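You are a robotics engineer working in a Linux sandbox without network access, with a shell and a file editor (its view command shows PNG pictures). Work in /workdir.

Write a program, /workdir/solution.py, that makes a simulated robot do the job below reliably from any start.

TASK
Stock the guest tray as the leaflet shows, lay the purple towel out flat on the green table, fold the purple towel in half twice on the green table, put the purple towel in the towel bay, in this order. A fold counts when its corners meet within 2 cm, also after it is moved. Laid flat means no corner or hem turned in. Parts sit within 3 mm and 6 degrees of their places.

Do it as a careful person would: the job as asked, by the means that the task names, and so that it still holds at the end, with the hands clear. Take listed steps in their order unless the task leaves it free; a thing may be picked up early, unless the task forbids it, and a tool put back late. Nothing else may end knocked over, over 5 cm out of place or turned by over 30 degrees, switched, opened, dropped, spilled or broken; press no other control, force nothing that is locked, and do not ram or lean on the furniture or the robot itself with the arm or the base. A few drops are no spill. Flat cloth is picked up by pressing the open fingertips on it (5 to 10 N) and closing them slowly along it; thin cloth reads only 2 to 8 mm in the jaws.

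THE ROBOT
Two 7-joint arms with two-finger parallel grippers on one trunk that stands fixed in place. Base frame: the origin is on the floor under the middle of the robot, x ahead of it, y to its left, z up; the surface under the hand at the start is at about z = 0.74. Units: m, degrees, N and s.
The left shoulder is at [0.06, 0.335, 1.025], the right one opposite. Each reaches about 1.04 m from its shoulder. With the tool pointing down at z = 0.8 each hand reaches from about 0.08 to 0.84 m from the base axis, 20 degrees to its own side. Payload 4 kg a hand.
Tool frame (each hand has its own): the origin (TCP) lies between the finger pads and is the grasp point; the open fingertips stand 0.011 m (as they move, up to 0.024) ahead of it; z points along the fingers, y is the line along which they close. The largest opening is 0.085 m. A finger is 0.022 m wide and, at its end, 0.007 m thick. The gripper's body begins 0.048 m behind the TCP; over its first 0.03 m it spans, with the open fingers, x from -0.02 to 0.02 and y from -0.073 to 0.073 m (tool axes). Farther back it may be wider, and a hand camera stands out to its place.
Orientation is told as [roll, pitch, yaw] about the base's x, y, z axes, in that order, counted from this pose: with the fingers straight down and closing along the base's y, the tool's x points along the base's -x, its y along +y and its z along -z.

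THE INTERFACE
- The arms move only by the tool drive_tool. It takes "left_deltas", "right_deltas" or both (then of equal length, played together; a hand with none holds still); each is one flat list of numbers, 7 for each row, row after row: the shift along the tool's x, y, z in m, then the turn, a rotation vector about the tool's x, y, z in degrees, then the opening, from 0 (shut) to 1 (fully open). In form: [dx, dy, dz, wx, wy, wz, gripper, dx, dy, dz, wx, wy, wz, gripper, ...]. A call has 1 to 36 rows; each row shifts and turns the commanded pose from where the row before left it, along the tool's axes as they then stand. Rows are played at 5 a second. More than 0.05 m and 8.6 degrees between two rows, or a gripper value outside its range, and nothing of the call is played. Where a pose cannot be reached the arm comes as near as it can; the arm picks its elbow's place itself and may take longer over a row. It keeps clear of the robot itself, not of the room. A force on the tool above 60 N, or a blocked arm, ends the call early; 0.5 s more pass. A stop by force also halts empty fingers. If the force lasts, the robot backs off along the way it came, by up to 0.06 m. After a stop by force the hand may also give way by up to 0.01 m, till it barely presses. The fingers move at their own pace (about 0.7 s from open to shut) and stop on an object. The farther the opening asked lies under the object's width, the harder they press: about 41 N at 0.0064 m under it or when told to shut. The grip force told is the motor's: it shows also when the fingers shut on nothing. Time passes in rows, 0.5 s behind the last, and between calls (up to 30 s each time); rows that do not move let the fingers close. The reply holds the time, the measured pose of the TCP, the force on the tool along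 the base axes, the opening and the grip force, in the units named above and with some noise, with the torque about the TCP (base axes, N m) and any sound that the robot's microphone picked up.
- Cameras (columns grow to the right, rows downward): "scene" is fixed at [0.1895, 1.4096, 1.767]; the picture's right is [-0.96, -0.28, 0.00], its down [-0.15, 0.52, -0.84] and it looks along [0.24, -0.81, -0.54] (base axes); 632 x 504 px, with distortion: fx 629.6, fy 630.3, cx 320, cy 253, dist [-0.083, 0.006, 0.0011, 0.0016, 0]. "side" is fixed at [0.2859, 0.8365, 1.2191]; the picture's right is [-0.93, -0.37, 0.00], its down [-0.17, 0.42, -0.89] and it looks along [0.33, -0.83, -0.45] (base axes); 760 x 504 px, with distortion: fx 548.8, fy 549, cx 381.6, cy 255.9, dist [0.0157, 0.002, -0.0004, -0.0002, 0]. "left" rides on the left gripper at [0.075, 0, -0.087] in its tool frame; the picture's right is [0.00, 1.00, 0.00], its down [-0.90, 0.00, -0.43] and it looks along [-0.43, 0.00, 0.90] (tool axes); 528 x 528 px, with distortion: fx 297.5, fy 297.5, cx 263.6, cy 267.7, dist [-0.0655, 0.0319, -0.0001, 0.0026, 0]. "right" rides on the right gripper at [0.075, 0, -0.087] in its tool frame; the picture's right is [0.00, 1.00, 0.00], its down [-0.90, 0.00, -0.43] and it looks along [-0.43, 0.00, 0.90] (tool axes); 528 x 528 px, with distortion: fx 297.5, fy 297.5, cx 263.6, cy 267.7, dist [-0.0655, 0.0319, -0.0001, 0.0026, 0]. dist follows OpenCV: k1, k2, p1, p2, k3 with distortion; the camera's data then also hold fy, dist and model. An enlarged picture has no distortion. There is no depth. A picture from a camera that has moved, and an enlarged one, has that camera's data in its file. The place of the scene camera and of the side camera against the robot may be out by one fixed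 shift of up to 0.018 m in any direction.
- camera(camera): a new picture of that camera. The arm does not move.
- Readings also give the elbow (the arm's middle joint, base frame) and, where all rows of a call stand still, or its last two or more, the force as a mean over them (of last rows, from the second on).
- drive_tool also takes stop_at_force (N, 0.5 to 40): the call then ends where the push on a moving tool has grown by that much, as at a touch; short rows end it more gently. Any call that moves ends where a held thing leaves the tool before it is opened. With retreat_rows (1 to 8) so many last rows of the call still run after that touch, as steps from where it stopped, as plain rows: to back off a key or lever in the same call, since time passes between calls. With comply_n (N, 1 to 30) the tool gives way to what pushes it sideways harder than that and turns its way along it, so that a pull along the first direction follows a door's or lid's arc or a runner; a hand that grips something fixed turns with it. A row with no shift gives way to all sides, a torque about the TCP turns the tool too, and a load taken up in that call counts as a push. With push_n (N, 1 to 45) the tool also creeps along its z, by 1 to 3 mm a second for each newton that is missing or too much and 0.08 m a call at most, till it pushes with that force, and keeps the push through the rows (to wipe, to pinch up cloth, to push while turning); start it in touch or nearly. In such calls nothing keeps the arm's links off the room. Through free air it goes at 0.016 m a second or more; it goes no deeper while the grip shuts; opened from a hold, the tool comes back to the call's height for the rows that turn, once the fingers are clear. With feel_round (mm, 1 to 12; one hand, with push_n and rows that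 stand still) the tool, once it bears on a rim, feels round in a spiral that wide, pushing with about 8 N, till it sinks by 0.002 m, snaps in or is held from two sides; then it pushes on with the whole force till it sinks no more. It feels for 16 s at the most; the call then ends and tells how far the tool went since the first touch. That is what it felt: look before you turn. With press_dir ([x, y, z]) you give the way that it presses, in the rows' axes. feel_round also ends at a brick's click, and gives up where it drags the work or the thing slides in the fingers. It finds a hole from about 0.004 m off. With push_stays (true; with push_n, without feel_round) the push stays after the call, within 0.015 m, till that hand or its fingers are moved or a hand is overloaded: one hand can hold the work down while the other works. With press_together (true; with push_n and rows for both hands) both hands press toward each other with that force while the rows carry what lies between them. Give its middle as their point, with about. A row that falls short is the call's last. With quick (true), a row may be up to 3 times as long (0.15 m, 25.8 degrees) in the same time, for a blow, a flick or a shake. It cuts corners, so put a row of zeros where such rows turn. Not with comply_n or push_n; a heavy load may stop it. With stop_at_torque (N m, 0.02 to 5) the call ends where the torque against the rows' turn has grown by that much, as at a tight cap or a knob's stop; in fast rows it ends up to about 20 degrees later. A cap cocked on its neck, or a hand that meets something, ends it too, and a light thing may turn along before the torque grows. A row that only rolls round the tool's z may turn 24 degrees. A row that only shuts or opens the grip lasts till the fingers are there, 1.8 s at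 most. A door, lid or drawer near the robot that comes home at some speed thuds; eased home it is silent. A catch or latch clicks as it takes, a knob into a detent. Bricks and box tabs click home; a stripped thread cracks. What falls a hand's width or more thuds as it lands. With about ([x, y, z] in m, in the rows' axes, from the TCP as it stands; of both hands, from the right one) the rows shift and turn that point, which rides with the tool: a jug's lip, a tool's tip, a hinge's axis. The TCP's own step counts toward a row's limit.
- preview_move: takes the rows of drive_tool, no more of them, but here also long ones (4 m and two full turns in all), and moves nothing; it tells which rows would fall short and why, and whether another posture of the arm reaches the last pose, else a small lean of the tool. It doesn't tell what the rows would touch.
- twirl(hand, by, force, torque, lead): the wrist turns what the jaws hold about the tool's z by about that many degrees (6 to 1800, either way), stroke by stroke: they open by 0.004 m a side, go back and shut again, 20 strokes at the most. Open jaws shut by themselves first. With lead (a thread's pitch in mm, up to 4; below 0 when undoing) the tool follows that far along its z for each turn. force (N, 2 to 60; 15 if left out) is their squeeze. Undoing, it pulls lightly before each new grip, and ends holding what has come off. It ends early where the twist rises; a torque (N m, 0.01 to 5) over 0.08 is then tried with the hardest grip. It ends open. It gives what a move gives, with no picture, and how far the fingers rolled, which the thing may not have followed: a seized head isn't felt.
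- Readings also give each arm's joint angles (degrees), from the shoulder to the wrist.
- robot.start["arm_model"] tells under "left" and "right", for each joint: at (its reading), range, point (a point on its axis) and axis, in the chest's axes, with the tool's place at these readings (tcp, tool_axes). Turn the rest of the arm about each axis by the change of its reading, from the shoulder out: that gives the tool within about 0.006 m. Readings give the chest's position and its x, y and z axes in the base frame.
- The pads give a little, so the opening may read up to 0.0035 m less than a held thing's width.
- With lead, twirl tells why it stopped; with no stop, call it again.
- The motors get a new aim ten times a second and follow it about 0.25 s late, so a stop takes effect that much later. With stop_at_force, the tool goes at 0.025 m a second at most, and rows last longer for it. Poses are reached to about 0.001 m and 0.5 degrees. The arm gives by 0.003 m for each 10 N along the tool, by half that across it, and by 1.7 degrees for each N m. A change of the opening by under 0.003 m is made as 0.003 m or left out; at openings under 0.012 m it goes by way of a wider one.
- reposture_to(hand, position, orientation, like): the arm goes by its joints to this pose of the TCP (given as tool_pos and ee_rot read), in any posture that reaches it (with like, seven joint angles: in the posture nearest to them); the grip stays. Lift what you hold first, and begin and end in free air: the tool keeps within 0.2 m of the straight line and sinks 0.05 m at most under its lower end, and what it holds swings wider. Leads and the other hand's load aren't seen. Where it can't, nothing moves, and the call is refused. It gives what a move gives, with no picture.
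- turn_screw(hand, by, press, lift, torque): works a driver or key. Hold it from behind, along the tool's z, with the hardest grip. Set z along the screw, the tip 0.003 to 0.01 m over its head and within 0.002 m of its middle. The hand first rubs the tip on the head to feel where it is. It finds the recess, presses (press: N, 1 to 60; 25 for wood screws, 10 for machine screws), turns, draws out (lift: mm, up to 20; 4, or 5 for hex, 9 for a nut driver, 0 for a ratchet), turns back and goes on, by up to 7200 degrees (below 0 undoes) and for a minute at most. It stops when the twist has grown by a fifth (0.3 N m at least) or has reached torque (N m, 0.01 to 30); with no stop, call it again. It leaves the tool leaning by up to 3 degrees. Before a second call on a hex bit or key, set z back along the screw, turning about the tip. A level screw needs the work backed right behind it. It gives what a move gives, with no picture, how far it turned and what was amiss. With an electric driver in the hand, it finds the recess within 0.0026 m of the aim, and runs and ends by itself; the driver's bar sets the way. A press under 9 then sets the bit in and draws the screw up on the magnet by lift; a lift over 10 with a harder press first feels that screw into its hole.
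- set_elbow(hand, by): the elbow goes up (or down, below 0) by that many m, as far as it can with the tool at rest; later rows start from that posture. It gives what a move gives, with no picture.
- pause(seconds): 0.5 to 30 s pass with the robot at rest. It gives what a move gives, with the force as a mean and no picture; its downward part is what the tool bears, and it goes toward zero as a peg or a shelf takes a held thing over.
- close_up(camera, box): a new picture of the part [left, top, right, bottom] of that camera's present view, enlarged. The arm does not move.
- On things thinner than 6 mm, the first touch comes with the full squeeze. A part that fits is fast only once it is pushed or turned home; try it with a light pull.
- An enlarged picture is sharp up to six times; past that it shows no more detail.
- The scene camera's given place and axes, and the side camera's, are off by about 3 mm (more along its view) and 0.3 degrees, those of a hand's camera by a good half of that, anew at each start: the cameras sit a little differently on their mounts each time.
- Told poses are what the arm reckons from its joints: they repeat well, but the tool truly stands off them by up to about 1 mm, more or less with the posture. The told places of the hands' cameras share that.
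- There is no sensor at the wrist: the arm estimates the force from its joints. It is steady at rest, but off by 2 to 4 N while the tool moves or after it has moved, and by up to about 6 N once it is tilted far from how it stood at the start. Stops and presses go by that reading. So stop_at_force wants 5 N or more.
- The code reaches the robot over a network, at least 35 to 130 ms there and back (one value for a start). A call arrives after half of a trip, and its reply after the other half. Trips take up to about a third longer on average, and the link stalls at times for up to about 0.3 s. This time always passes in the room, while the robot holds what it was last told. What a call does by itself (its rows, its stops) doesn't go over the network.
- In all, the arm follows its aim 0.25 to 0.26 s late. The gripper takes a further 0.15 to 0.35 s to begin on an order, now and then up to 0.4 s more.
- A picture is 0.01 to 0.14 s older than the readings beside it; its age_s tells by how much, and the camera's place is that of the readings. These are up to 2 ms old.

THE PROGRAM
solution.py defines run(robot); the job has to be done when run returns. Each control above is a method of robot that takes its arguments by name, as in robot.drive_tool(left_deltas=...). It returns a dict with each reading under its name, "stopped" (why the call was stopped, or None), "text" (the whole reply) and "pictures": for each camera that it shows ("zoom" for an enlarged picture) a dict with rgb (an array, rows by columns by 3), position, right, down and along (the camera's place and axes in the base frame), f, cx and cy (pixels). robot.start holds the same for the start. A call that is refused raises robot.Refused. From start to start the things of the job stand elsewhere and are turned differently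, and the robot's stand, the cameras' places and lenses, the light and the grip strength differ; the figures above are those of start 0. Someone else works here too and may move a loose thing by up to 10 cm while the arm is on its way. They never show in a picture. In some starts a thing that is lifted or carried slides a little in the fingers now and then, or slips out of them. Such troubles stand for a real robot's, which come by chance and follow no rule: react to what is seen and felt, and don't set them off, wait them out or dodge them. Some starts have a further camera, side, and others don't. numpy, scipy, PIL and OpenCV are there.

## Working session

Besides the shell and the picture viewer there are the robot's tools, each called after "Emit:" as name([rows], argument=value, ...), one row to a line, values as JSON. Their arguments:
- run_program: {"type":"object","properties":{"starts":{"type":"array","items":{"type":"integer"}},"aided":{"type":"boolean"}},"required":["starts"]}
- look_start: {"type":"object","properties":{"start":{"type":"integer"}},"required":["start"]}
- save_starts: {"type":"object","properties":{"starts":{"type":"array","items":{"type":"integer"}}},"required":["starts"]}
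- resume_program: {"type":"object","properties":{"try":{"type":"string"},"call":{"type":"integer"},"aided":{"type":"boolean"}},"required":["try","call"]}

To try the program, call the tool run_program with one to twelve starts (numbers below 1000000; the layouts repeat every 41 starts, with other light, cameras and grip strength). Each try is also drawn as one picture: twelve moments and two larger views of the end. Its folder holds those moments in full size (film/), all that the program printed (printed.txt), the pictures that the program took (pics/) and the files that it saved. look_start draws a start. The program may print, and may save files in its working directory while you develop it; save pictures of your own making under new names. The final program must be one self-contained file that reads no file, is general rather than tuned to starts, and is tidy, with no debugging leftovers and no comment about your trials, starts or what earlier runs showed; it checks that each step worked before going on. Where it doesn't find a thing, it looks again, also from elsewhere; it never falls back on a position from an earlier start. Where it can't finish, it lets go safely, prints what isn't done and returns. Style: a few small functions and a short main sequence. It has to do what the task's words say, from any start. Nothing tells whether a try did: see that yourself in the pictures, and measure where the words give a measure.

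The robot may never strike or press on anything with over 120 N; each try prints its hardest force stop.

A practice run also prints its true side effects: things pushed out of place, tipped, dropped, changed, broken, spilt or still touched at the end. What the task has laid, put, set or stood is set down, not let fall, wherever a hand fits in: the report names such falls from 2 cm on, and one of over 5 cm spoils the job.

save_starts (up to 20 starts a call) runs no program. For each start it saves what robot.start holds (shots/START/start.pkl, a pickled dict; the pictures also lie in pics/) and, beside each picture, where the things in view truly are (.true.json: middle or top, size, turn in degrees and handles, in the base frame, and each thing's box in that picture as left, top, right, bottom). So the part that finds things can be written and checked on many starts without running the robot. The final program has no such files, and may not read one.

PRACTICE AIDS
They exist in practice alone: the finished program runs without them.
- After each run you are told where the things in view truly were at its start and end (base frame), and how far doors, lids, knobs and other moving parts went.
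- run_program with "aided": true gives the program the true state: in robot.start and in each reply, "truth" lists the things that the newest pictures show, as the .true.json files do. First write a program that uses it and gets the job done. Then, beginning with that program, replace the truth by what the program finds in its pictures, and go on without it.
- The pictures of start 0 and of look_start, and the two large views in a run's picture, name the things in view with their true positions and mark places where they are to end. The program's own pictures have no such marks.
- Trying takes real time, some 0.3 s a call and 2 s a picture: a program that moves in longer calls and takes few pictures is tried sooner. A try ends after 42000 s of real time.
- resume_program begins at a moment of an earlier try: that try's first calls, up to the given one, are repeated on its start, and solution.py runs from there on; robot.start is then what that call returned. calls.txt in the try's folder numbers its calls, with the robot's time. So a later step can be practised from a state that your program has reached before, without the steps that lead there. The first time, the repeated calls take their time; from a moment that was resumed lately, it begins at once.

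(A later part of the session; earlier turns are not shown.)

```bash
cd /workdir; cat src/a_geometry.py src/b_motion.py src/c_shapes.py
```

```text
"""Stock the guest tray, then flatten, fold and stow the towel.

The left hand fetches each part to a free spot of the table, and the right hand seats it in the
tray. Everything is located by fitting shape models to the pictures of the hand cameras.
Units are metres, degrees and newtons; poses are 4 x 4 matrices in the base frame.
"""
import copy
import itertools
from contextlib import suppress
from dataclasses import dataclass, replace
from functools import cached_property, lru_cache
from operator import itemgetter

import cv2
import numpy as np
from scipy import ndimage
from scipy.spatial.transform import Rotation

X, Y, Z = np.eye(3)
TABLE = 0.74
JAWS = 0.085
DOWN = np.diag([-1.0, 1.0, -1.0])


class Trouble(Exception):
    """A step did not work out; the scene has to be looked at again."""


# ---------------------------------------------------------------- geometry

def unit(v):
    return v / np.maximum(np.linalg.norm(v, axis=-1, keepdims=True), 1e-12)


def flat(v):
    return np.asarray(v, float) * (1, 1, 0)


def distance(a, b):
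    return float(np.linalg.norm(np.asarray(a) - b))


def heading(v):
    return np.degrees(np.arctan2(v[1], v[0]))


def nearest_turn(angle, to):
    """The same direction as this angle, within half a turn of another."""
    return to + (angle - to + 180) % 360 - 180


def angle_between(a, b):
    return np.degrees(np.arccos(np.clip(unit(a) @ unit(b), -1, 1)))


def turn(axis, degrees=1.0):
    return Rotation.from_rotvec(np.asarray(axis, float) * degrees, degrees=True).as_matrix()


def rotvec(rotation):
    return Rotation.from_matrix(rotation).as_rotvec(degrees=True)


def pose(position=(0, 0, 0), rotation=np.eye(3)):
    result = np.eye(4)
    result[:3, :3], result[:3, 3] = rotation, position
    return result


def place(frame, points):
    return np.asarray(points) @ frame[:3, :3].T + frame[:3, 3]


def moved(frame, shift):
    return pose(shift) @ frame


def inverse(frame):
    return np.linalg.inv(frame)


def swing(start, end):
    """The shortest rotation, as a vector in degrees, that takes one direction to another."""
    return unit(np.cross(start, end)) * angle_between(start, end)


def tilt_of(frame):
    return angle_between(frame[:3, 2], Z)


def lies(frame):
    return abs(frame[2, 2]) < 0.5


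def levelled(rotation):
    """The nearest rotation that has one of its axes upright."""
    axis = rotation[:, abs(rotation[2]).argmax()]
    return turn(swing(axis, Z * np.sign(axis[2]))) @ rotation


def tool_pose(position, yaw, lean=(0, 0, 0)):
    return pose(position, turn(lean) @ turn(Z, yaw) @ DOWN)


def yaw_and_lean(tool):
    lean = swing(-Z, tool[:3, 2])
    return heading(turn(lean).T @ tool[:3, :3] @ -X), lean


# ---------------------------------------------------------------- moving the arms

UPPER_ARM, FOREARM, WRIST_TO_TOOL = 0.421, 0.314, 0.3095


def tip_ahead(width):
    """How far the fingertips stand ahead of the tool point at this opening."""
    return 0.024 - 0.013 * (width / JAWS) ** 2


class Hand:
    """One arm: the pose that it was last sent to, and the rows that wait to be played."""

    def __init__(self, arms, name, side):
        self.arms, self.name, self.side = arms, name, side
        self.shoulder = np.array([0.06, 0.335 * side, 1.025])
        self.opening = min(self.reading('width'), JAWS)
        self.load = self.held = None  # the part in the jaws, and its pose in the tool's frame
        self.resume()

    @property
    def other(self):
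        return self.arms.hands[self.side > 0]

    def reading(self, what):
        return self.arms.latest[f'{self.name}_{what}']

    def measured(self):
        rotation = Rotation.from_euler('xyz', self.reading('ee_rot'), degrees=True).as_matrix()
        return pose(self.reading('tool_pos'), rotation @ DOWN)

    def holds(self):
        return self.reading('grip_force') > 5 and self.reading('width') > self.opening + 0.001

    def resume(self):
        """Carry on from where the arm really is."""
        self.rows, self.aim = [], self.measured()
        self.yaw = self.unwound(self.aim, self.reading('joint angles')[6])

    def wrist_and_elbow(self, tool):
        """Where they are from the shoulder at this pose, with the elbow up."""
        arm = tool[:3, 3] - WRIST_TO_TOOL * tool[:3, 2] - self.shoulder
        along = min((arm @ arm + UPPER_ARM ** 2 - FOREARM ** 2) / (2 * np.linalg.norm(arm)), UPPER_ARM)
        return arm, unit(arm) * along + unit(Z - unit(arm) * unit(arm)[2]) * np.sqrt(UPPER_ARM ** 2 - along ** 2)

    def posture(self, tool):
        """Bearing, span, wrist bend, forearm roll and wrist winding at this pose, with the elbow up."""
        arm, elbow = self.wrist_and_elbow(tool)
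        hinge = np.cross(tool[:3, 2], arm - elbow) @ tool[:3, :3]
        winding = nearest_turn(self.side * (90 - heading(hinge)), 15)
        roll = angle_between(tool[:3, :3] @ hinge, np.cross(arm, Z))
        return heading(arm), np.linalg.norm(arm), angle_between(arm - elbow, tool[:3, 2]), roll, winding

    def unwound(self, tool, winding=15):
        """The yaw of a pose, counted so that the wrist is wound about this much there."""
        bearing, *_, exact = self.posture(tool)
        return nearest_turn(yaw_and_lean(tool)[0], bearing + 180 - self.side * nearest_turn(exact, winding))

    def reaches(self, tool):
        _, span, bend, roll, winding = self.posture(tool)
        return 0.275 < span < 0.72 and 18 < bend < 110 and roll < 85 and -158 < winding < 178

    def path(self, start, yaw, goal, stride, rows=1):
        """Evenly spaced poses from start (at this unwound yaw) to goal, and the yaw at the end."""
        end = self.unwound(goal)
        if abs(nearest_turn(end, yaw) - yaw) < 5:
            end = nearest_turn(end, yaw)
        lean, last_lean = yaw_and_lean(start)[1], yaw_and_lean(goal)[1]
        turning = np.hypot(end - yaw, distance(lean, last_lean)) * 1.06
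        count = int(max(rows, np.ceil(distance(start[:3, 3], goal[:3, 3]) / stride), np.ceil(turning / 8)))
        return [tool_pose(start[:3, 3] + (goal[:3, 3] - start[:3, 3]) * t, yaw + (end - yaw) * t,
                          lean + (last_lean - lean) * t) for t in np.arange(1, count + 1) / count], end

    def step(self, goal, opening=None):
        """Queue one row."""
        change = inverse(self.aim) @ goal
        self.opening = self.opening if opening is None else float(np.clip(opening, 0, JAWS))
        self.rows.append([*change[:3, 3], *rotvec(change[:3, :3]), self.opening / JAWS])
        self.aim = goal

    def go(self, goal, opening=None, stride=0.045, rows=1):
        """Queue a straight move."""
        poses, self.yaw = self.path(self.aim, self.yaw, goal, stride, rows)
        for each in poses:
            self.step(each, opening)
        return self

    def shift(self, by, opening=None, stride=0.045):
        return self.go(moved(self.aim, by), opening, stride)

    def grip(self, opening):
        self.step(self.aim, opening)
        self.play()

    def reposture(self, tool):
        """Go to a pose by the joints, ending with the elbow up."""
        bearing, _, bend, _, winding = self.posture(tool)
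        angles = Rotation.from_matrix(tool[:3, :3] @ DOWN).as_euler('xyz', degrees=True)
        self.arms.call('reposture_to', hand=self.name, position=tool[:3, 3].tolist(), orientation=angles.tolist(),
                       like=[-float(bearing), 20, 0, 80, 0, float(bend), float(winding)])
        self.resume()

    def play(self, **options):
        return self.arms.play(**options)

    def arrive(self):
        """Run the queued rows, and raise the elbow again if it has sunk on the way."""
        self.play()
        sunk = self.shoulder[2] + self.wrist_and_elbow(self.aim)[1][2] - self.reading('elbow')[2]
        if sunk > 0.035:
            note('elbow', self.name, round(sunk, 3), self.reading('joint angles'))  #dev
            with suppress(Trouble):
                self.arms.call('set_elbow', hand=self.name, by=float(sunk))
            self.resume()
            note('   ->', self.reading('joint angles'))  #dev


class Arms:
    """Plays the queued rows of both hands together and keeps the newest readings."""

    def __init__(self, robot):
        self.robot, self.latest = robot, robot.start
        self.left, self.right = self.hands = Hand(self, 'left', 1), Hand(self, 'right', -1)

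    def call(self, control, **arguments):
        try:
            reply = getattr(self.robot, control)(**arguments)
        except self.robot.Refused as refusal:
            for hand in self.hands:
                hand.resume()
            raise Trouble(f'{control} was refused: {refusal}') from refusal
        self.latest = reply if 'left_tool_pos' in reply else self.latest
        return reply

    def play(self, **options):
        """Run the queued rows. With options the tool may feel its way; tells why it stopped."""
        inject(self, options)  #dev
        movers = [hand for hand in self.hands if hand.rows]
        stopped = None
        while not stopped and any(hand.rows for hand in movers):
            count = min(36, max(len(hand.rows) for hand in movers))
            deltas = {}
            for hand in movers:
                rows = (hand.rows + [[0] * 6 + [hand.opening / JAWS]] * count)[:count]
                deltas[f'{hand.name}_deltas'] = [float(value) for row in rows for value in row]
                hand.rows = hand.rows[count:]
            stopped = self.call('drive_tool', **deltas, **options)['stopped']
        for hand in movers:
            error = inverse(hand.aim) @ hand.measured()
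            if not options and (np.linalg.norm(error[:3, 3]) > 0.012 or np.linalg.norm(rotvec(error[:3, :3])) > 5):
                stopped = stopped or f'the {hand.name} hand fell short'
            hand.resume()
        if stopped and 'force on the tool changed' not in stopped and 'feel_round' not in options: note('stopped:', stopped, [l for l in self.latest['text'].split('\n') if 'reach' in l])  #dev
        if stopped and not options:
            raise Trouble(stopped)
        return stopped


# ---------------------------------------------------------------- shapes (sizes given in mm)

def loop(length, width, corner, height, at=(0, 0)):
    """The outline of a level rectangle with rounded corners."""
    points = []
    for quarter, (sx, sy) in enumerate([(1, 1), (-1, 1), (-1, -1), (1, -1)]):
        for angle in np.radians(90 * quarter + np.linspace(0, 90, 2 + int(min(corner, 10)))):
            points.append([at[0] + sx * (length / 2 - corner) + corner * np.cos(angle),
                           at[1] + sy * (width / 2 - corner) + corner * np.sin(angle), height])
    return np.array(points) / 1000


def ring(diameter, height, at=(0, 0)):
    return loop(diameter, diameter, diameter / 2, height, at)


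def prism(length, width, corner, bottom, top, at=(0, 0)):
    return np.vstack([loop(length, width, corner, bottom, at), loop(length, width, corner, top, at)])


def lathed(*profile):
    return np.vstack([ring(diameter, height) for diameter, height in profile])


@dataclass(eq=False)
class Shape:
    """Convex solids, rims that are darker inside, and a colour range (hue, saturation, value)."""
    solids: list
    rims: list
    colour: tuple
    symmetry: int  # the turn after which it looks the same; 0 if round
    blocks: list = None  # what the hand must avoid, if not the solids
    label: str = None  # how white a bottle's lettering is (0 to 9), every 5 degrees across its -y side
    topple: float = 90  # its tilt when it has fallen over

    @cached_property
    def points(self):
        return np.vstack(self.solids)

    @cached_property
    def size(self):
        return np.ptp(self.points, axis=0)

    @cached_property
    def middle(self):
        return Z * (self.points[:, 2].min() + self.size[2] / 2)

    @property
    def sides(self):
        """The attitudes in which it lies when it has fallen over."""
        return [turn(Y, self.topple)] + [turn(X, 90)] * bool(self.symmetry)

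    def lit(self, attitude):
        """The same shape, allowed to look brighter if it is tipped over, with its sides to the light."""
        return self if attitude[2, 2] > 0.7 else replace(self, colour=(*self.colour[:2], (self.colour[2][0], 1.5)))

    def bare(self, above=0):
        """The same shape in any colour, and only as much of it as stands above a height."""
        return replace(self, solids=[np.maximum(solid, (-1, -1, above)) for solid in self.solids], colour=ANY_COLOUR)


ANY_COLOUR = ((0, 360), (0, 1), (0, 9))


def bottle(colour, label):
    return Shape([lathed((28, 0), (30, 1), (30, 65), (20, 71.5)), lathed((20, 71.5), (20, 86))], [], colour, 0, label=label)


CUP = Shape([lathed((55, 0), (56, 1), (56, 74.3), (54.6, 75))], [ring(50, 75)], ((125, 175), (0.18, 0.6), (0.08, 0.62)), 0)
LID = Shape([lathed((46, 0), (48, 6)), lathed((58, 6), (58, 9), (16, 13)), lathed((15, 13), (15, 26), (13, 28))], [],
            ((110, 190), (0.02, 0.32), (0.5, 1.5)), 0, topple=142)
BOX = Shape([np.vstack([prism(24, 18, 1, 0.7, 159.3), prism(22.6, 16.6, 0.5, 0, 160)]), prism(23.4, 17.4, 0.5, 159.6, 159.7)], [],
            ((37, 85), (0.14, 0.52), (0.23, 1.3)), 180)
DISH = Shape([np.vstack([loop(65, 41, 1.5, 0), loop(71.4, 47.4, 4.7, 1.3), prism(74, 50, 6, 4.5, 18)])], [loop(68.6, 44.6, 3, 18)],
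             ((0, 360), (0, 0.15), (0.55, 1.5)), 180)
SOAP = Shape([np.vstack([prism(62, 38, 5, 3, 21), prism(56, 32, 2, 0, 24)])], [], ((38, 75), (0.42, 1), (0.45, 1.5)), 180)
BLUE_BOTTLE = bottle(((178, 225), (0.25, 1), (0.25, 1.3)), '028999999699999996999999950')
PINK_BOTTLE = bottle(((320, 375), (0.14, 0.8), (0.25, 1.3)), '015545854245665652577564110')
LEAFLET = Shape([np.vstack([loop(420, 193, 0, 0), loop(420, 2, 0, 265, (0, 70))])], [], ((0, 360), (0, 0.16), (0.5, 1.5)), 360,
                [prism(420, 193 - 0.63 * low, 0, low, low + 26.5, (0, 0.315 * low)) for low in np.arange(10) * 26.5])
PADS = Shape([prism(21.8, 37.5, 4.9, 42.6, 49.05)[:, [0, 2, 1]] * (1, side, 1) + (0.0004, 0, -0.008) for side in (1, -1)],
             [], ANY_COLOUR, 360)

TRAY_TOP = 26
CUP_HOLE, DISH_RECESS, BAY = (-62, 135), (-58, 66), (0, -70)
BOX_SLOTS, BOTTLE_HOLES = [(12, 142), (72, 142)], [(14, 66), (76, 66)]
TRAY = Shape([prism(210, 350, 0.5, 0, TRAY_TOP)],
             [ring(57.6, TRAY_TOP, CUP_HOLE), loop(75.6, 51.6, 0, TRAY_TOP, DISH_RECESS), loop(198, 198, 0, TRAY_TOP, BAY)]
             + [loop(25.6, 19.6, 0, TRAY_TOP, at) for at in BOX_SLOTS]
             + [ring(31.5, TRAY_TOP, at) for at in BOTTLE_HOLES], ((15, 44), (0.33, 0.85), (0.15, 1.1)), 360,
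             [prism(210, 350, 0, 0, 5)] + [prism(*size, 0, 0, TRAY_TOP, at) for size, at in [
                 ((210, 146), (0, 102)), ((210, 6), (0, -172)), ((6, 350), (102, 0)), ((6, 350), (-102, 0))]])
BOARD = Shape([prism(200, 300, 0, 0, 7)], [], ((0, 360), (0, 0.3), (0.14, 0.52)), 180)
HOLDER = Shape([prism(36, 30, 0, 0, 20)], [], None, 180)
TOWEL_COLOUR = ((235, 300), (0.12, 1), (0.08, 1.2))
TABLE_COLOUR = ((120, 168), (0.12, 0.32), (0.45, 1.05))


def hand_blocks(width):
    """Boxes (low corner, high corner) in the tool frame that hold the gripper at this opening."""
    inner, tip = width * 500, tip_ahead(width) * 1000
    finger = [((-8, inner, tip - 8), (8, inner + 7, tip)),
              ((-11, inner, tip - 38), (11, inner + 7, tip - 3)),
              ((-8, inner, tip - 38), (8, inner + 13, tip - 8)),
              ((-18, max(inner - 1, 0), tip - 60), (18, inner + 31, tip - 38)),
              ((-20, 0, -100), (20, 64 + inner / 4.5, -48))]
    mirrored = [((a[0], -b[1], a[2]), (b[0], -a[1], b[2])) for a, b in finger]
    behind = [((-55, -38, -125), (38, 38, -80)), ((38, -24, -122), (102, 24, -82)),
              ((-47, -47, -300), (47, 47, -125)), ((47, -45, -170), (82, 45, -138))]
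    return np.array(finger + mirrored + behind) / 1000
```

```bash
cd /workdir; cat src/d_vision.py; cat src/y_dev.py src/z_main.py
```

```text
# ---------------------------------------------------------------- pictures

CAMERA_MOUNT, CAMERA_AXIS = np.array([0.075, 0, -0.087]), np.array([-0.43, 0, 0.9])
FAINT_EDGE = 0.005
SURE, LIKELY = 0.74, 0.42  # match scores
by_score = itemgetter(0)
CELL = 0.004
GRID = np.array([[(x, y, TABLE) for y in np.arange(-0.92, 0.8, CELL)] for x in np.arange(0.16, 1.08, CELL)])


class View:
    """An undistorted picture from a hand camera, with a mask of where the gripper is not."""

    def __init__(self, picture, tool, width, mount, balance=1):
        lens = np.array([[picture['f'], 0, picture['cx']], [0, picture.get('fy', picture['f']), picture['cy']], [0, 0, 1]])
        self.rgb = cv2.undistort(np.float32(picture['rgb'][..., :3] / 255 * balance), lens, np.array(picture.get('dist', [0.0] * 5)))
        self.position = place(tool, mount)
        self.matrix = lens @ np.array([picture['right'], picture['down'], picture['along']])
        self.free = np.ones(self.rgb.shape[:2], np.uint8)
        for block in hand_blocks(width)[:10]:
            corners = np.array(list(itertools.product(*block.T)))
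            self.fill(self.free, place(tool, corners), 0)
        self.free = cv2.erode(self.free, np.ones((5, 5), np.uint8), borderValue=0)

    def depth(self, points):
        return (points - self.position) @ self.matrix[2]

    def project(self, points):
        scaled = (points - self.position) @ self.matrix.T
        return scaled[..., :2] / np.maximum(scaled[..., 2:], 0.004)

    def pixels_per_metre(self, point):
        return np.linalg.norm(np.cross(self.matrix[0], self.matrix[2])) / max(self.depth(point), 0.05)

    def on_level(self, pixels, height):
        """Where the rays through these pixels meet a level plane."""
        rays = np.insert(np.asarray(pixels, float), 2, 1, axis=-1) @ np.linalg.inv(self.matrix).T
        return self.position + rays * (height - self.position[2]) / np.minimum(rays[..., 2:], -1e-3)

    def fill(self, image, points, value):
        cv2.fillConvexPoly(image, cv2.convexHull(np.int32(np.round(self.project(points)))), value)

    def sees(self, points):
        return sample(self.free, self.project(points), cv2.INTER_NEAREST) > 0

    def without(self, things):
        """The same view with the outlines of these things masked out."""
        view = copy.copy(self)
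        view.free = self.free.copy()
        for thing in things:
            for solid in thing.shape.solids:
                grown = solid + 0.002 * unit(solid - solid.mean(0))
                self.fill(view.free, place(thing.frame, grown), 0)
        view.edges = self.edges * view.free
        return view

    def table_colour(self):
        pixels = np.argwhere(self.free[::6, ::6])[:, ::-1] * 6
        x, y, _ = self.on_level(pixels, TABLE).T
        colours = self.rgb[pixels[:, 1], pixels[:, 0]][(x > 0.3) & (x < 0.85) & (abs(y) < 0.65)]
        greenness = np.log(colours[:, 1] / (np.maximum(colours[:, 0], colours[:, 2]) + 0.02) + 0.02)
        return np.median(colours[greenness > np.percentile(greenness, 65)], axis=0)

    def coloured(self, colour):
        """The mask of the pixels within a colour range."""
        (low, high), saturation, value = colour
        hue, s, v = np.moveaxis(self.hsv, -1, 0)
        return np.float32(((hue - low) % 360 <= high - low) & (s >= saturation[0]) & (s <= saturation[1])
                          & (v >= value[0]) & (v <= value[1])) * self.free

    @cached_property
    def hsv(self):
        return cv2.cvtColor(cv2.GaussianBlur(self.rgb, (0, 0), 1.0), cv2.COLOR_RGB2HSV)

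    @cached_property
    def tones(self):
        """Brightness and two colour differences; the colours weigh more, as shadows lack them."""
        mix = np.float32([[0.33, 0.34, 0.33], [1.5, -1.5, 0], [0.75, 0.75, -1.5]])
        return cv2.GaussianBlur(np.sqrt(self.rgb + 0.02) @ mix.T, (0, 0), 0.7)

    @cached_property
    def edges(self):
        """How much each pixel looks like an edge, for eight directions of its normal."""
        across, down = (cv2.Sobel(self.tones, cv2.CV_32F, *order, scale=1 / 8) for order in ((1, 0), (0, 1)))
        total = (across ** 2 + down ** 2).sum(-1)
        maps = []
        for angle in np.float32(np.arange(8) * np.pi / 8):
            power = ((across * np.cos(angle) + down * np.sin(angle)) ** 2).sum(-1)
            maps.append(cv2.GaussianBlur((power / (total + FAINT_EDGE ** 2)) ** 2, (0, 0), 0.8) * self.free)
        return np.array(maps)


def sample(image, pixels, method=cv2.INTER_LINEAR):
    grid = np.float32(pixels).reshape(-1, pixels.shape[-2] if pixels.ndim > 2 else 1, 2)
    return cv2.remap(image, grid, None, method).reshape(pixels.shape[:-1] + image.shape[2:])


def on_grid(image, points):
    """The values of a map of the table under these points."""
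    return sample(np.float32(image), (points - GRID[0, 0])[..., 1::-1] / CELL)


def away_from(point):
    """How far each cell of the table is from the vertical through a point."""
    return np.linalg.norm(flat(GRID - point), axis=-1)


def along_loop(view, corners):
    """Points on a closed line, evenly spaced in and around the picture, and its outward normals there."""
    sides = np.roll(corners, -1, axis=0) - corners
    pieces = 1 + int(abs(sides).max() / 0.02)
    corners = np.vstack([*(corners[:, None] + sides[:, None] * np.arange(pieces)[:, None] / pieces), corners[0]])
    pixels = view.project(corners)
    near = np.clip(pixels, -150, np.array(view.free.shape[::-1]) + 150)
    run = np.concatenate([[0], np.cumsum(np.linalg.norm(np.diff(near, axis=0), axis=1) + 1e-6)])
    count = int(np.clip(run[-1] / 3, 8, 200))
    side, part = np.divmod(np.interp((np.arange(count) + 0.5) * run[-1] / count, run, np.arange(len(run))), 1)
    side, sense = np.int32(side), np.sign(cv2.contourArea(np.float32(pixels), True))
    return corners[side] + part[:, None] * np.diff(corners, axis=0)[side], unit(np.diff(pixels, axis=0)[side, ::-1] * (sense, -sense))


def outline(shape, frame, view):
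    """The edges of a shape in a view: points, picture normals and whether each lies on a rim."""
    found, covers = [], []
    for solid in sorted((place(frame, solid) for solid in shape.solids), key=lambda s: distance(s.mean(0), view.position)):
        pixels = np.float32(view.project(solid))
        hull = cv2.convexHull(pixels, returnPoints=False)[:, 0]
        points, normals = along_loop(view, solid[hull])
        shown = np.array([all(cv2.pointPolygonTest(cover, tuple(pixel), True) < -1 for cover in covers)
                          for pixel in view.project(points)])
        found.append((points[shown], normals[shown], np.zeros(shown.sum(), bool)))
        covers.append(pixels[hull])
    if unit(view.position - place(frame, 2 * shape.middle)) @ frame[:3, 2] > 0.15:
        for rim in shape.rims:
            points, normals = along_loop(view, place(frame, rim))
            found.append((points, normals, np.ones(len(points), bool)))
    return [np.concatenate(column) for column in zip(*found)]


def nearest_edges(view, pixels, normals, on_rim, reach):
    """How far along each normal the picture's edge lies, in pixels, and how clear it is (0 to 1)."""
    steps = np.arange(-reach - 1, reach + 1.1, 0.5)
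    lines = pixels[:, None] + normals[:, None] * steps[:, None]
    sideways = normals[:, None, ::-1] * (1, -1)
    profile = sum(sample(view.tones, lines + sideways * side) for side in (-1, 0, 1)) / 3
    slope = profile[:, 2:] - profile[:, :-2]
    strength = np.where(on_rim[:, None], np.maximum(slope[..., 0], 0), np.linalg.norm(slope, axis=-1))
    before, here, after, steps = strength[:, :-2], strength[:, 1:-1], strength[:, 2:], steps[2:-2]
    clarity = here / (here + 3 * FAINT_EDGE) * (here >= before) * (here > after)
    best = np.arange(len(pixels)), np.argmax(clarity * np.exp(-0.5 * (steps / reach) ** 2), axis=1)
    bend = np.minimum(before + after - 2 * here, -1e-9)[best]
    return steps[best[1]] + np.clip(0.25 * (before - after)[best] / bend, -0.25, 0.25), clarity[best] ** 2


def refine(shape, frame, views, slack, axes=np.eye(3)):
    """Fit a shape's edges to the pictures. Slack: how far it may shift (mm) and turn on each axis."""
    scaled = np.kron(np.eye(2), axes) / np.concatenate([np.array(slack[:3]) / 1000, np.radians(slack[3:])])
    stiffness, change = scaled @ scaled.T, np.zeros(6)
    for reach in (4, 3, 3, 2, 2, 1.5, 1.5):
        middle = place(frame, shape.middle)
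        system, pull = stiffness, -stiffness @ change
        for view in views:
            points, normals, on_rim = outline(shape, frame, view)
            pixels = view.project(points)
            offsets, weights = nearest_edges(view, pixels, normals, on_rim, reach)
            weights *= view.sees(points) / (1 + (2.5 * offsets / reach) ** 2) ** 2
            gain = (normals @ view.matrix[:2] - (normals * pixels).sum(1)[:, None] * view.matrix[2]) / view.depth(points)[:, None]
            gain = np.hstack([gain, np.cross(points - middle, gain)])
            system, pull = system + gain.T @ (gain * weights[:, None]), pull + gain.T @ (offsets * weights)
        step = np.linalg.solve(system, pull)
        change += step
        frame = pose(middle + step[:3], turn(np.degrees(step[3:]))) @ pose(-middle) @ frame
    return frame


def likeness(shape, frame, layers, shifts):
    """How well the pictures show the shape's edges and colour (0 to 1), for each shift of it."""
    edge, tint, weight = 0, 0, np.full(len(shifts), 1e-9)
    middle = place(frame, shape.middle)
    for view, edges, colour in layers:
        if view.depth(middle) < 0.03:
            continue
        points, normals, on_rim = outline(shape, frame, view)
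        enough = min(0.6, 100 / len(points))
        stride = 1 + len(points) // 110 if len(shifts) > 1 else 1
        points, normals, on_rim = points[::stride], normals[::stride], on_rim[::stride]
        pixels = np.clip(np.round(view.project(points + shifts[:, None])), 0, np.array(colour.shape[::-1]) - 1)
        columns, rows = np.moveaxis(np.int32(pixels), -1, 0)
        directions = np.int32(np.round(np.arctan2(normals[:, 1], normals[:, 0]) / np.pi * 8)) % 8
        seen = view.free[rows, columns].mean(1)
        trust = seen ** 2 / view.depth(middle)
        edge = edge + trust * edges[directions, rows, columns].mean(1) / np.maximum(seen, enough)
        inner = view.project((points + 0.35 * (middle - points))[::2] + shifts[:, None])
        filled = sample(colour, inner).mean(1) / np.maximum(sample(view.free, inner).mean(1), 0.05)
        tint, weight = tint + trust * np.minimum(filled / 0.6, 1), weight + trust
    return edge * (0.2 + 0.8 * tint / weight) / weight


def sweep(shape, guesses, views, radius, pitch, shun=()):
    """Slide each guess over a level grid; (score, pose) for the best place of each, best first."""
    steps = np.arange(-round(radius / pitch), round(radius / pitch) + 1) * pitch
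    shifts = np.array([(x, y, 0) for x in steps for y in steps])
    layers = []
    for view in views:
        blur = np.ones((1 + 2 * int(0.6 * pitch * view.pixels_per_metre(guesses[0][:3, 3])),) * 2, np.uint8)
        layers.append((view, np.array([cv2.dilate(edges, blur) for edges in view.edges]), view.coloured(shape.colour)))
    found = []
    for guess in guesses:
        scores = likeness(shape, guess, layers, shifts)
        for other in shun:
            scores[np.linalg.norm(place(guess, shape.middle) + shifts - other, axis=1) < 0.022] = 0
        found.append((scores.max(), moved(guess, shifts[scores.argmax()])))
    return sorted(found, key=by_score, reverse=True)


def rocked(shape, frame, turns):
    """The pose turned about the shape's middle by each of these rotation vectors."""
    middle = place(frame, shape.middle)
    return [pose(middle, turn(by)) @ pose(-middle) @ frame for by in turns]


def match(shape, guesses, views, radius, slack, shun=(), axes=np.eye(3)):
    """The score and pose of the best fit within a radius of one of the guesses."""
    coarse = min(shape.size.max() / 30, radius / 3)
    fine = min(coarse / 2.3, 2.5 / max(view.pixels_per_metre(guesses[0][:3, 3]) for view in views))
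    rough = [frame for _, frame in sweep(shape, guesses, views, radius, coarse, shun)[:4]]
    if min(slack[3:5]) > 5:
        rough += rocked(shape, rough[0], [turn(Z, yaw) @ X * tilt for tilt in (8, 16) for yaw in range(0, 360, 45)])
    close = [frame for _, frame in sweep(shape, rough, views, 1.9 * coarse, fine, shun)[:4]]
    fitted = [refine(shape, frame, views, slack, axes) for frame in close]
    return sweep(shape, fitted, views, 0, 1e-4, shun)[0]


def contrast(view, frame, points, plain, normals):
    """How much whiter points on a part are than plain ones near them, and how squarely the view faces them."""
    whiteness = np.log(view.rgb.min(-1) + 0.05)
    points, plain = place(frame, points), place(frame, plain)
    facing = (unit(view.position - points) * (normals @ frame[:3, :3].T)).sum(-1) * view.sees(points) * view.sees(plain)
    return (sample(whiteness, view.project(points)) - sample(whiteness, view.project(plain))).mean(0), facing.mean(0)


def label_misfit(shape, foot, view):
    """How badly the view fits a standing bottle's lettering, for each degree of yaw. A label out of sight fits fairly."""
    angles = np.arange(360)
    normals = np.array([turn(Z, angle) @ -Y for angle in angles])
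    band = 0.015 * normals + Z * np.arange(0.042, 0.0505, 0.001)[:, None, None]
    ink, facing = contrast(view, pose(foot), band, band * (1, 1, 0.5) + 0.032 * Z, normals)
    lettering = np.interp(angles - angles[:, None], range(-65, 66, 5), np.array(list(shape.label), int) / 30, period=360)
    return (lettering - np.clip(ink, 0, 0.4)) ** 2 @ np.maximum(unit(facing) - 0.02, 0) ** 2 + 2e-5 * lettering @ unit(facing)


def by_print(frame, views):
    """A toothbrush box's pose, turned end for end if its dark characters are not on its upper half."""
    normals = np.array([Y, -Y])
    marks = np.array([(x, 0, z) for x in (-0.006, -0.004, 0.004, 0.006) for z in np.arange(0.105, 0.14, 0.002)])[:, None] + 0.009 * normals
    seen = [contrast(view, frame, marks, marks * (1, 1, -1) + 0.16 * Z, normals) for view in views]
    lighter = sum(ink @ np.maximum(facing - 0.1, 0) for ink, facing in seen)
    return frame @ pose(0.16 * Z, turn(Y, 180)) if lighter > 0 else frame


def overhead(views, images, points):
    """The mean of some picture-sized images at these points, over the views that show them."""
    total = sum(sample(image, view.project(points)) for view, image in zip(views, images))
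    return total / np.maximum(sum(view.sees(points) * 1.0 for view in views), 1)


def candidates(shape, views, height, zone):
    """Points at this height where the shape's colour goes with edges that cross each other, likeliest first."""
    points, spread = flat(GRID) + Z * height, shape.size.max() / CELL / 2.7
    density = seen = 0
    for view in views:
        evidence = cv2.blur(np.dstack(view.edges), (5, 5)) * view.coloured(shape.colour)[..., None]
        by_direction = cv2.GaussianBlur(sample(evidence, view.project(points)) * zone[..., None], (0, 0), spread)
        density += np.minimum(by_direction[..., :4], by_direction[..., 4:]).sum(-1)
        seen += cv2.GaussianBlur(np.float32(view.sees(points)), (0, 0), spread)
    density /= np.maximum(seen, 1)
    peaks = (density == ndimage.maximum_filter(density, int(1.5 * spread))) & (density > 0.04 * density.max())
    return points[peaks][np.argsort(-density[peaks])]


def resting(shape, rotation, point, floor):
    """The pose in which the shape, so turned, lies on a floor with its middle over a point."""
    frame = pose(flat(point), rotation) @ pose(-shape.middle)
    return moved(frame, Z * (floor - place(frame, shape.points)[:, 2].min()))


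def best_of(matches):
    """The first match that is beyond doubt, or else the best one."""
    best = 0, None
    for score, frame in matches:
        best = (score, frame) if score > best[0] else best
        if score > SURE:
            break
    return best


def search(shape, views, zone, tip, floor, slack, tries, shun=()):
    """Matches for a shape that rests on a floor within a zone, tipped by a given rotation."""
    shape, size = shape.lit(tip), shape.size.max()
    upright = abs(tip[2, 2]) > 0.99
    yaws = np.arange(0, (shape.symmetry or 1) if upright else 360, 7.5 if size > 0.1 else 15)
    height = place(resting(shape, tip, Z, floor), shape.middle)[2]
    for point in candidates(shape, views, height, zone)[:tries]:
        near = [view for view in views if view.sees(point + flat(shape.points)).any()]
        guesses = [resting(shape, turn(Z, yaw) @ tip, point, floor) for yaw in yaws]
        yield match(shape, guesses, near, min(0.6 * size, 0.03 + 0.35 * size), slack, shun) if near else (0, None)


def camera_mount(shots):
    """Where a hand camera really sits on its hand, from how it shows the open fingertips."""
    picture, tool, _ = shots[-1]
    brightest = np.max([shot[0]['rgb'] for shot in shots], axis=0)
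    view = View({**picture, 'rgb': np.clip(brightest, 85, 150)}, tool, JAWS, CAMERA_MOUNT)
    view.free[:] = 1
    guesses = [moved(tool, Z * height) for height in np.arange(-0.005, 0.0051, 0.001)]
    fitted = refine(PADS, sweep(PADS, guesses, [view], 0.006, 0.0004)[0][1], [view], (3, 3, 3, 0.05, 0.05, 0.05))
    return CAMERA_MOUNT - place(inverse(tool), fitted[:3, 3])
import time, pickle, traceback  #dev
DEV = {'n': 0, 't0': time.time(), 'scene': None, 'last': {}}  #dev
def show(T):  #dev
    return '%s yaw %.1f tilt %.1f' % (np.round(T[:3, 3] * 1000, 1), heading(T[:3, 0]), angle_between(T[:3, 2], Z))  #dev
def note(*a):  #dev
    s = DEV['scene']  #dev
    if s: print('[%d %.0f %.0f]' % (DEV['n'], s.arms.latest['clock'], time.time() - DEV['t0']), *a, file=open('log.txt', 'a'), flush=True)  #dev
def watch(scene):  #dev
    DEV['rng'] = np.random.default_rng(int(abs(sum(scene.arms.latest['left_tool_pos'])) * 1e4)); DEV['scene'] = scene; call = scene.arms.call  #dev
    choose(scene)  #dev
    def spy(control, **k):  #dev
        DEV['n'] += 1; r = call(control, **k)  #dev
        if control == 'camera': DEV['shot'] = r['pictures'][k['camera']]  #dev
        for t in r.get('truth') or []:  #dev
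            if 'centre' in t:  #dev
                old = DEV['last'].setdefault(t['name'], []); held = [h.load.name for h in scene.arms.hands if h.load]  #dev
                if old and min(distance(o, t['centre']) for o in old) > 0.01 and not held and DEV['n'] > 3 and 'towel' not in t['name']: note('TRUTH moved', t['name'], t['centre'], t.get('yaw'), t.get('tilt'))  #dev
                old.append(t['centre'])  #dev
                if 'lid' in t['name'] and t.get('tilt', 0) > 100: DEV['flipped'] = True  #dev
        DEV['truth'] = r.get('truth') or DEV.get('truth'); DEV['all'] = (DEV.get('all', []) + [(DEV['n'], r.get('truth'))] * (control == 'camera'))[-6:]  #dev
        return r  #dev
    scene.arms.call = spy  #dev
def truly(scene, part, frame):  #dev
    m = place(frame, part.shape.middle); ts = [t for t in DEV.get('truth') or [] if 'centre' in t and 'size' in t and abs(t['size'][0] - part.shape.size[0]) < 0.0016 and abs(t['size'][2] - part.shape.size[2]) < 0.002]  #dev
    if not ts: return ''  #dev
    t = min(ts, key=lambda t: distance(m, t['centre'])); return 'TRUE err %s yaw %s tilt %s z %s' % (np.round((m - t['centre']) * 1000, 1), t['yaw'], t['tilt'], t['centre'][2])  #dev
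def keep(view, name, items):  #dev
    s = DEV['scene']  #dev
    pickle.dump(dict(truth=DEV.get('truth'), widths={h.name: h.reading('width') for h in s.arms.hands}, rgb=np.uint8(np.clip(view.rgb * 200, 0, 255)), position=view.position, matrix=view.matrix, free=np.packbits(view.free), items=[([k for k, v in globals().items() if v is a][0], b) for a, b in items], held={h.name: h.held for h in s.arms.hands}, tools={h.name: h.measured() for h in s.arms.hands}), open('v%03d_%s.pkl' % (DEV['n'], name.replace(' ', '')), 'wb'))  #dev
def rel(F, E, axes):  #dev
    return '%s r%s' % (np.round((F[:3, 3] - E[:3, 3]) @ axes * 1000, 1), np.round(rotvec(F[:3, :3] @ E[:3, :3].T) @ axes, 1))  #dev
def dump(scene):  #dev
    pickle.dump(dict(all=DEV.get('all'), latest={k: v for k, v in scene.arms.latest.items() if k != 'pictures'}, things=[(t.name, t.frame, t.lost, getattr(t, 'seated', None)) for t in [scene.tray, scene.board, scene.leaflet, *scene.parts]], holders=[t.frame for t in scene.holders], maps=[np.packbits(m > 0) for m in (scene.table, scene.bare, scene.towel)], mounts={h.name: m for h, m in scene.mounts.items()}, balances={h.name: m for h, m in scene.balances.items()}), open('s%03d.pkl' % DEV['n'], 'wb'))  #dev
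def tnote(tag, what=None, views=None):  #dev
    s = DEV['scene']  #dev
    if not s: return  #dev
    if DEV['film'] and not views and (DEV['film'] is True or tag in DEV['film']):  #dev
        p = s.arms.robot.start['pictures']; cam = 'side' if 'side' in p else 'scene'; p = p[cam]  #dev
        low = min(s.arms.hands, key=lambda h: h.aim[2, 3]).aim[:3, 3]; c = np.array([p['right'], p['down'], p['along']]) @ (low - (0, 0, 0.04) - p['position'])  #dev
        u, v, h = p['f'] * c[0] / c[2] + p['cx'], p['f'] * c[1] / c[2] + p['cy'], p['f'] * 0.15 / c[2]; H, W = p['rgb'].shape[:2]  #dev
        with suppress(Trouble): cv2.imwrite('t%03d_%s.jpg' % (DEV['n'], tag.replace(' ', '')), cv2.resize(s.arms.call('close_up', camera=cam, box=[int(max(0, u - 1.3 * h)), int(max(0, v - h)), int(min(W, u + 1.3 * h)), int(min(H, v + h))])['pictures']['zoom']['rgb'][..., 2::-1], (416, 320), interpolation=cv2.INTER_AREA))  #dev
    if not views and tag in DEV.get('own', ()):  #dev
        h = min(s.arms.hands, key=lambda h: h.aim[2, 3]); cv2.imwrite('t%03d_%s.jpg' % (DEV['n'], tag.replace(' ', '')), s.arms.call('camera', camera=h.name)['pictures'][h.name]['rgb'][:440, :, 2::-1])  #dev
    t = [t for t in DEV.get('truth') or [] if t['name'] == 'purple towel' and 'own_corners' in t]  #dev
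    note('TOWEL', tag, *([np.int32(np.round(what.corners[:, :2] * 1000)).tolist(), np.int32(what.lengths * 1000), round(what.area, 4)] if views else [what or '']))  #dev
    if t: note('   true', np.int32(np.round(np.array(t[0]['own_corners']) * 1000)).tolist(), t[0]['lies_open'], t[0]['top_z'])  #dev
    if views: pickle.dump(dict(true=t and t[0]['own_corners'], towel=GRID[s.towel].mean(0), views=[(np.uint8(np.clip(v.rgb * 200, 0, 255)), v.position, v.matrix, np.packbits(v.free)) for v in views]), open('w%03d.pkl' % DEV['n'], 'wb'))  #dev
    if views:  #dev
        c = what.middle; g = c + np.arange(0.2, -0.2, -0.001)[:, None, None] * X + np.arange(0.2, -0.2, -0.001)[:, None] * Y + 0.01 * Z  #dev
        im = np.uint8(np.clip(overhead(views, [v.rgb * v.free[..., None] for v in views], g[..., None, :].repeat(1, 2)[:, :, 0]) if 0 else sum(sample(v.rgb * v.free[..., None], v.project(g)) for v in views) / np.maximum(sum(v.sees(g) * 1.0 for v in views), 1)[..., None], 0, 1) * 255).copy()  #dev
        px = lambda q: (int(200 - (q[1] - c[1]) * 1000), int(200 - (q[0] - c[0]) * 1000))  #dev
        for q in what.corners: cv2.circle(im, px(q), 3, (255, 255, 0), 1)  #dev
        for q in (t[0]['own_corners'] if t else []): cv2.circle(im, px(q), 2, (255, 0, 0), -1)  #dev
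        cv2.imwrite('t%03d_%s.jpg' % (DEV['n'], tag), im[..., ::-1])  #dev
def fault(part):  #dev
    if part.shape in (DISH, LID) and DEV['rng'].random() < DEV['faults'] and not DEV.get(part.name): DEV[part.name] = 1; note('INJECT fault', part.name); return True  #dev
def inject(arms, options):  #dev
    for hand in arms.hands:  #dev
        if DEV.get('fresh') and isinstance(hand.load, Part) and hand.rows:  #dev
            DEV['fresh'] = False; k = int(DEV['rng'].integers(5, 15)); n = DEV.setdefault('slips ' + hand.load.name, [0])  #dev
            if DEV.get('flip') and hand.load.shape is LID and n[0] < 4 and not DEV.get('flipped') and len(hand.rows) > k + 1 and DEV['rng'].random() < 0.7:  #dev
                n[0] += 1; k = int(DEV['rng'].integers(4, len(hand.rows) - 1)); g = hand.rows[k][6]; rows = hand.rows[:k] + [[0, 0, -0.02, 0, 0, 0, g]] * 2 + [[0, 0, 0, 0, 8.5, 0, g]] * 9 + [[0, 0, 0, 0, 0, 0, 0.9]] * 4 + [[0, 0, 0, 0, -8.5, 0, 0.9]] * 9; hand.opening = 0.9 * JAWS  #dev
                for i in range(0, len(rows), 36): arms.call('drive_tool', **{hand.name + '_deltas': [float(v) for r in rows[i:i + 36] for v in r]})  #dev
                hand.resume(); note('INJECT flip', hand.name, 'row', k, show(hand.aim @ hand.held)); raise Trouble('injected slip')  #dev
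            if DEV['rng'].random() < DEV['slips'] and len(hand.rows) > k + 1 and n[0] < 2:  #dev
                n[0] += 1; rows = hand.rows[:k] + [r[:6] + [min(1, r[6] + 0.15)] for r in hand.rows[k:k + 2]]; hand.opening = rows[-1][6] * JAWS  #dev
                arms.call('drive_tool', **{hand.name + '_deltas': [float(v) for r in rows for v in r]}); hand.resume()  #dev
                note('INJECT slip', hand.load.name, 'row', k, show(hand.aim @ hand.held)); raise Trouble('injected slip')  #dev
def mm(a): return np.int32(np.round(np.array(a) * 1000)).tolist()  #dev


# ---------------------------------------------------------------- the job

def free_hand(scene, hand):
    """Set down whatever the hand holds, and draw the open jaws back."""
    with suppress(Trouble):
        hand.resume()
        hand.arrive()
    for _ in range(2):
        if hand.holds() and isinstance(hand.load, Part):
            with suppress(Trouble):
                put_aside(scene, hand)
                hand.play()
    if hand.holds():
        hand.shift(Z * (TABLE - hand.aim[2, 3]), stride=0.004).play(stop_at_force=6)
    if hand.load:
        hand.load.frame, hand.load.lost, hand.load.fell_at = None, True, hand.aim[:3, 3]
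        hand.load = None
    if hand.aim[2, 3] < 1:
        hand.grip(max(hand.reading('width') + PUT_ROOM, 0.025))
        hand.go(within_reach(hand, backed(hand.aim, 0.05)), stride=0.02).play()


def free_hands(scene):
    for hand in scene.arms.hands:
        with suppress(Trouble):
            free_hand(scene, hand)


def persist(scene, attempts, step, *arguments):
    """Do a step; after trouble, free the hands, look at everything afresh and try again."""
    for attempt in range(attempts):
        try:
            if attempt:
                free_hands(scene)
                scene.survey(scene.tour())
                dump(scene)  #dev
            return step(scene, *arguments)
        except (Trouble, ValueError) as trouble:
            note('Trouble:', repr(trouble) if isinstance(trouble, Trouble) else traceback.format_exc())  #dev
            print(f'Trouble: {trouble}')
    raise Trouble('too many attempts')


def run(robot):
    scene = Scene(Arms(robot))
    watch(scene)  #dev
    steps = [(f'seat the {part.name}', 12, stock, part) for part in scene.parts]
    steps += [('lay the towel flat and fold it', 4, fold_toward), ('fold the towel again', 4, fold_across),
              ('put the towel in the bay', 4, stow)]
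    if DEV['only']: steps = [step for step in steps if any(word in step[0] for word in DEV['only'])]  #dev
    steps = [(step[0], min(step[1], DEV['attempts']), *step[2:]) for step in steps]  #dev
    try:
        scene.settle_in()
        dump(scene)  #dev
        while steps:
            persist(scene, *steps[0][1:])
            steps.pop(0)
    except (Trouble, ValueError) as trouble:
        print(f'Stopped ({trouble}). Not done: ' + '; '.join(step[0] for step in steps))
    free_hands(scene)
    for hand in scene.arms.hands:
        with suppress(Trouble):
            park(scene, hand)
    note('end')  #dev
```

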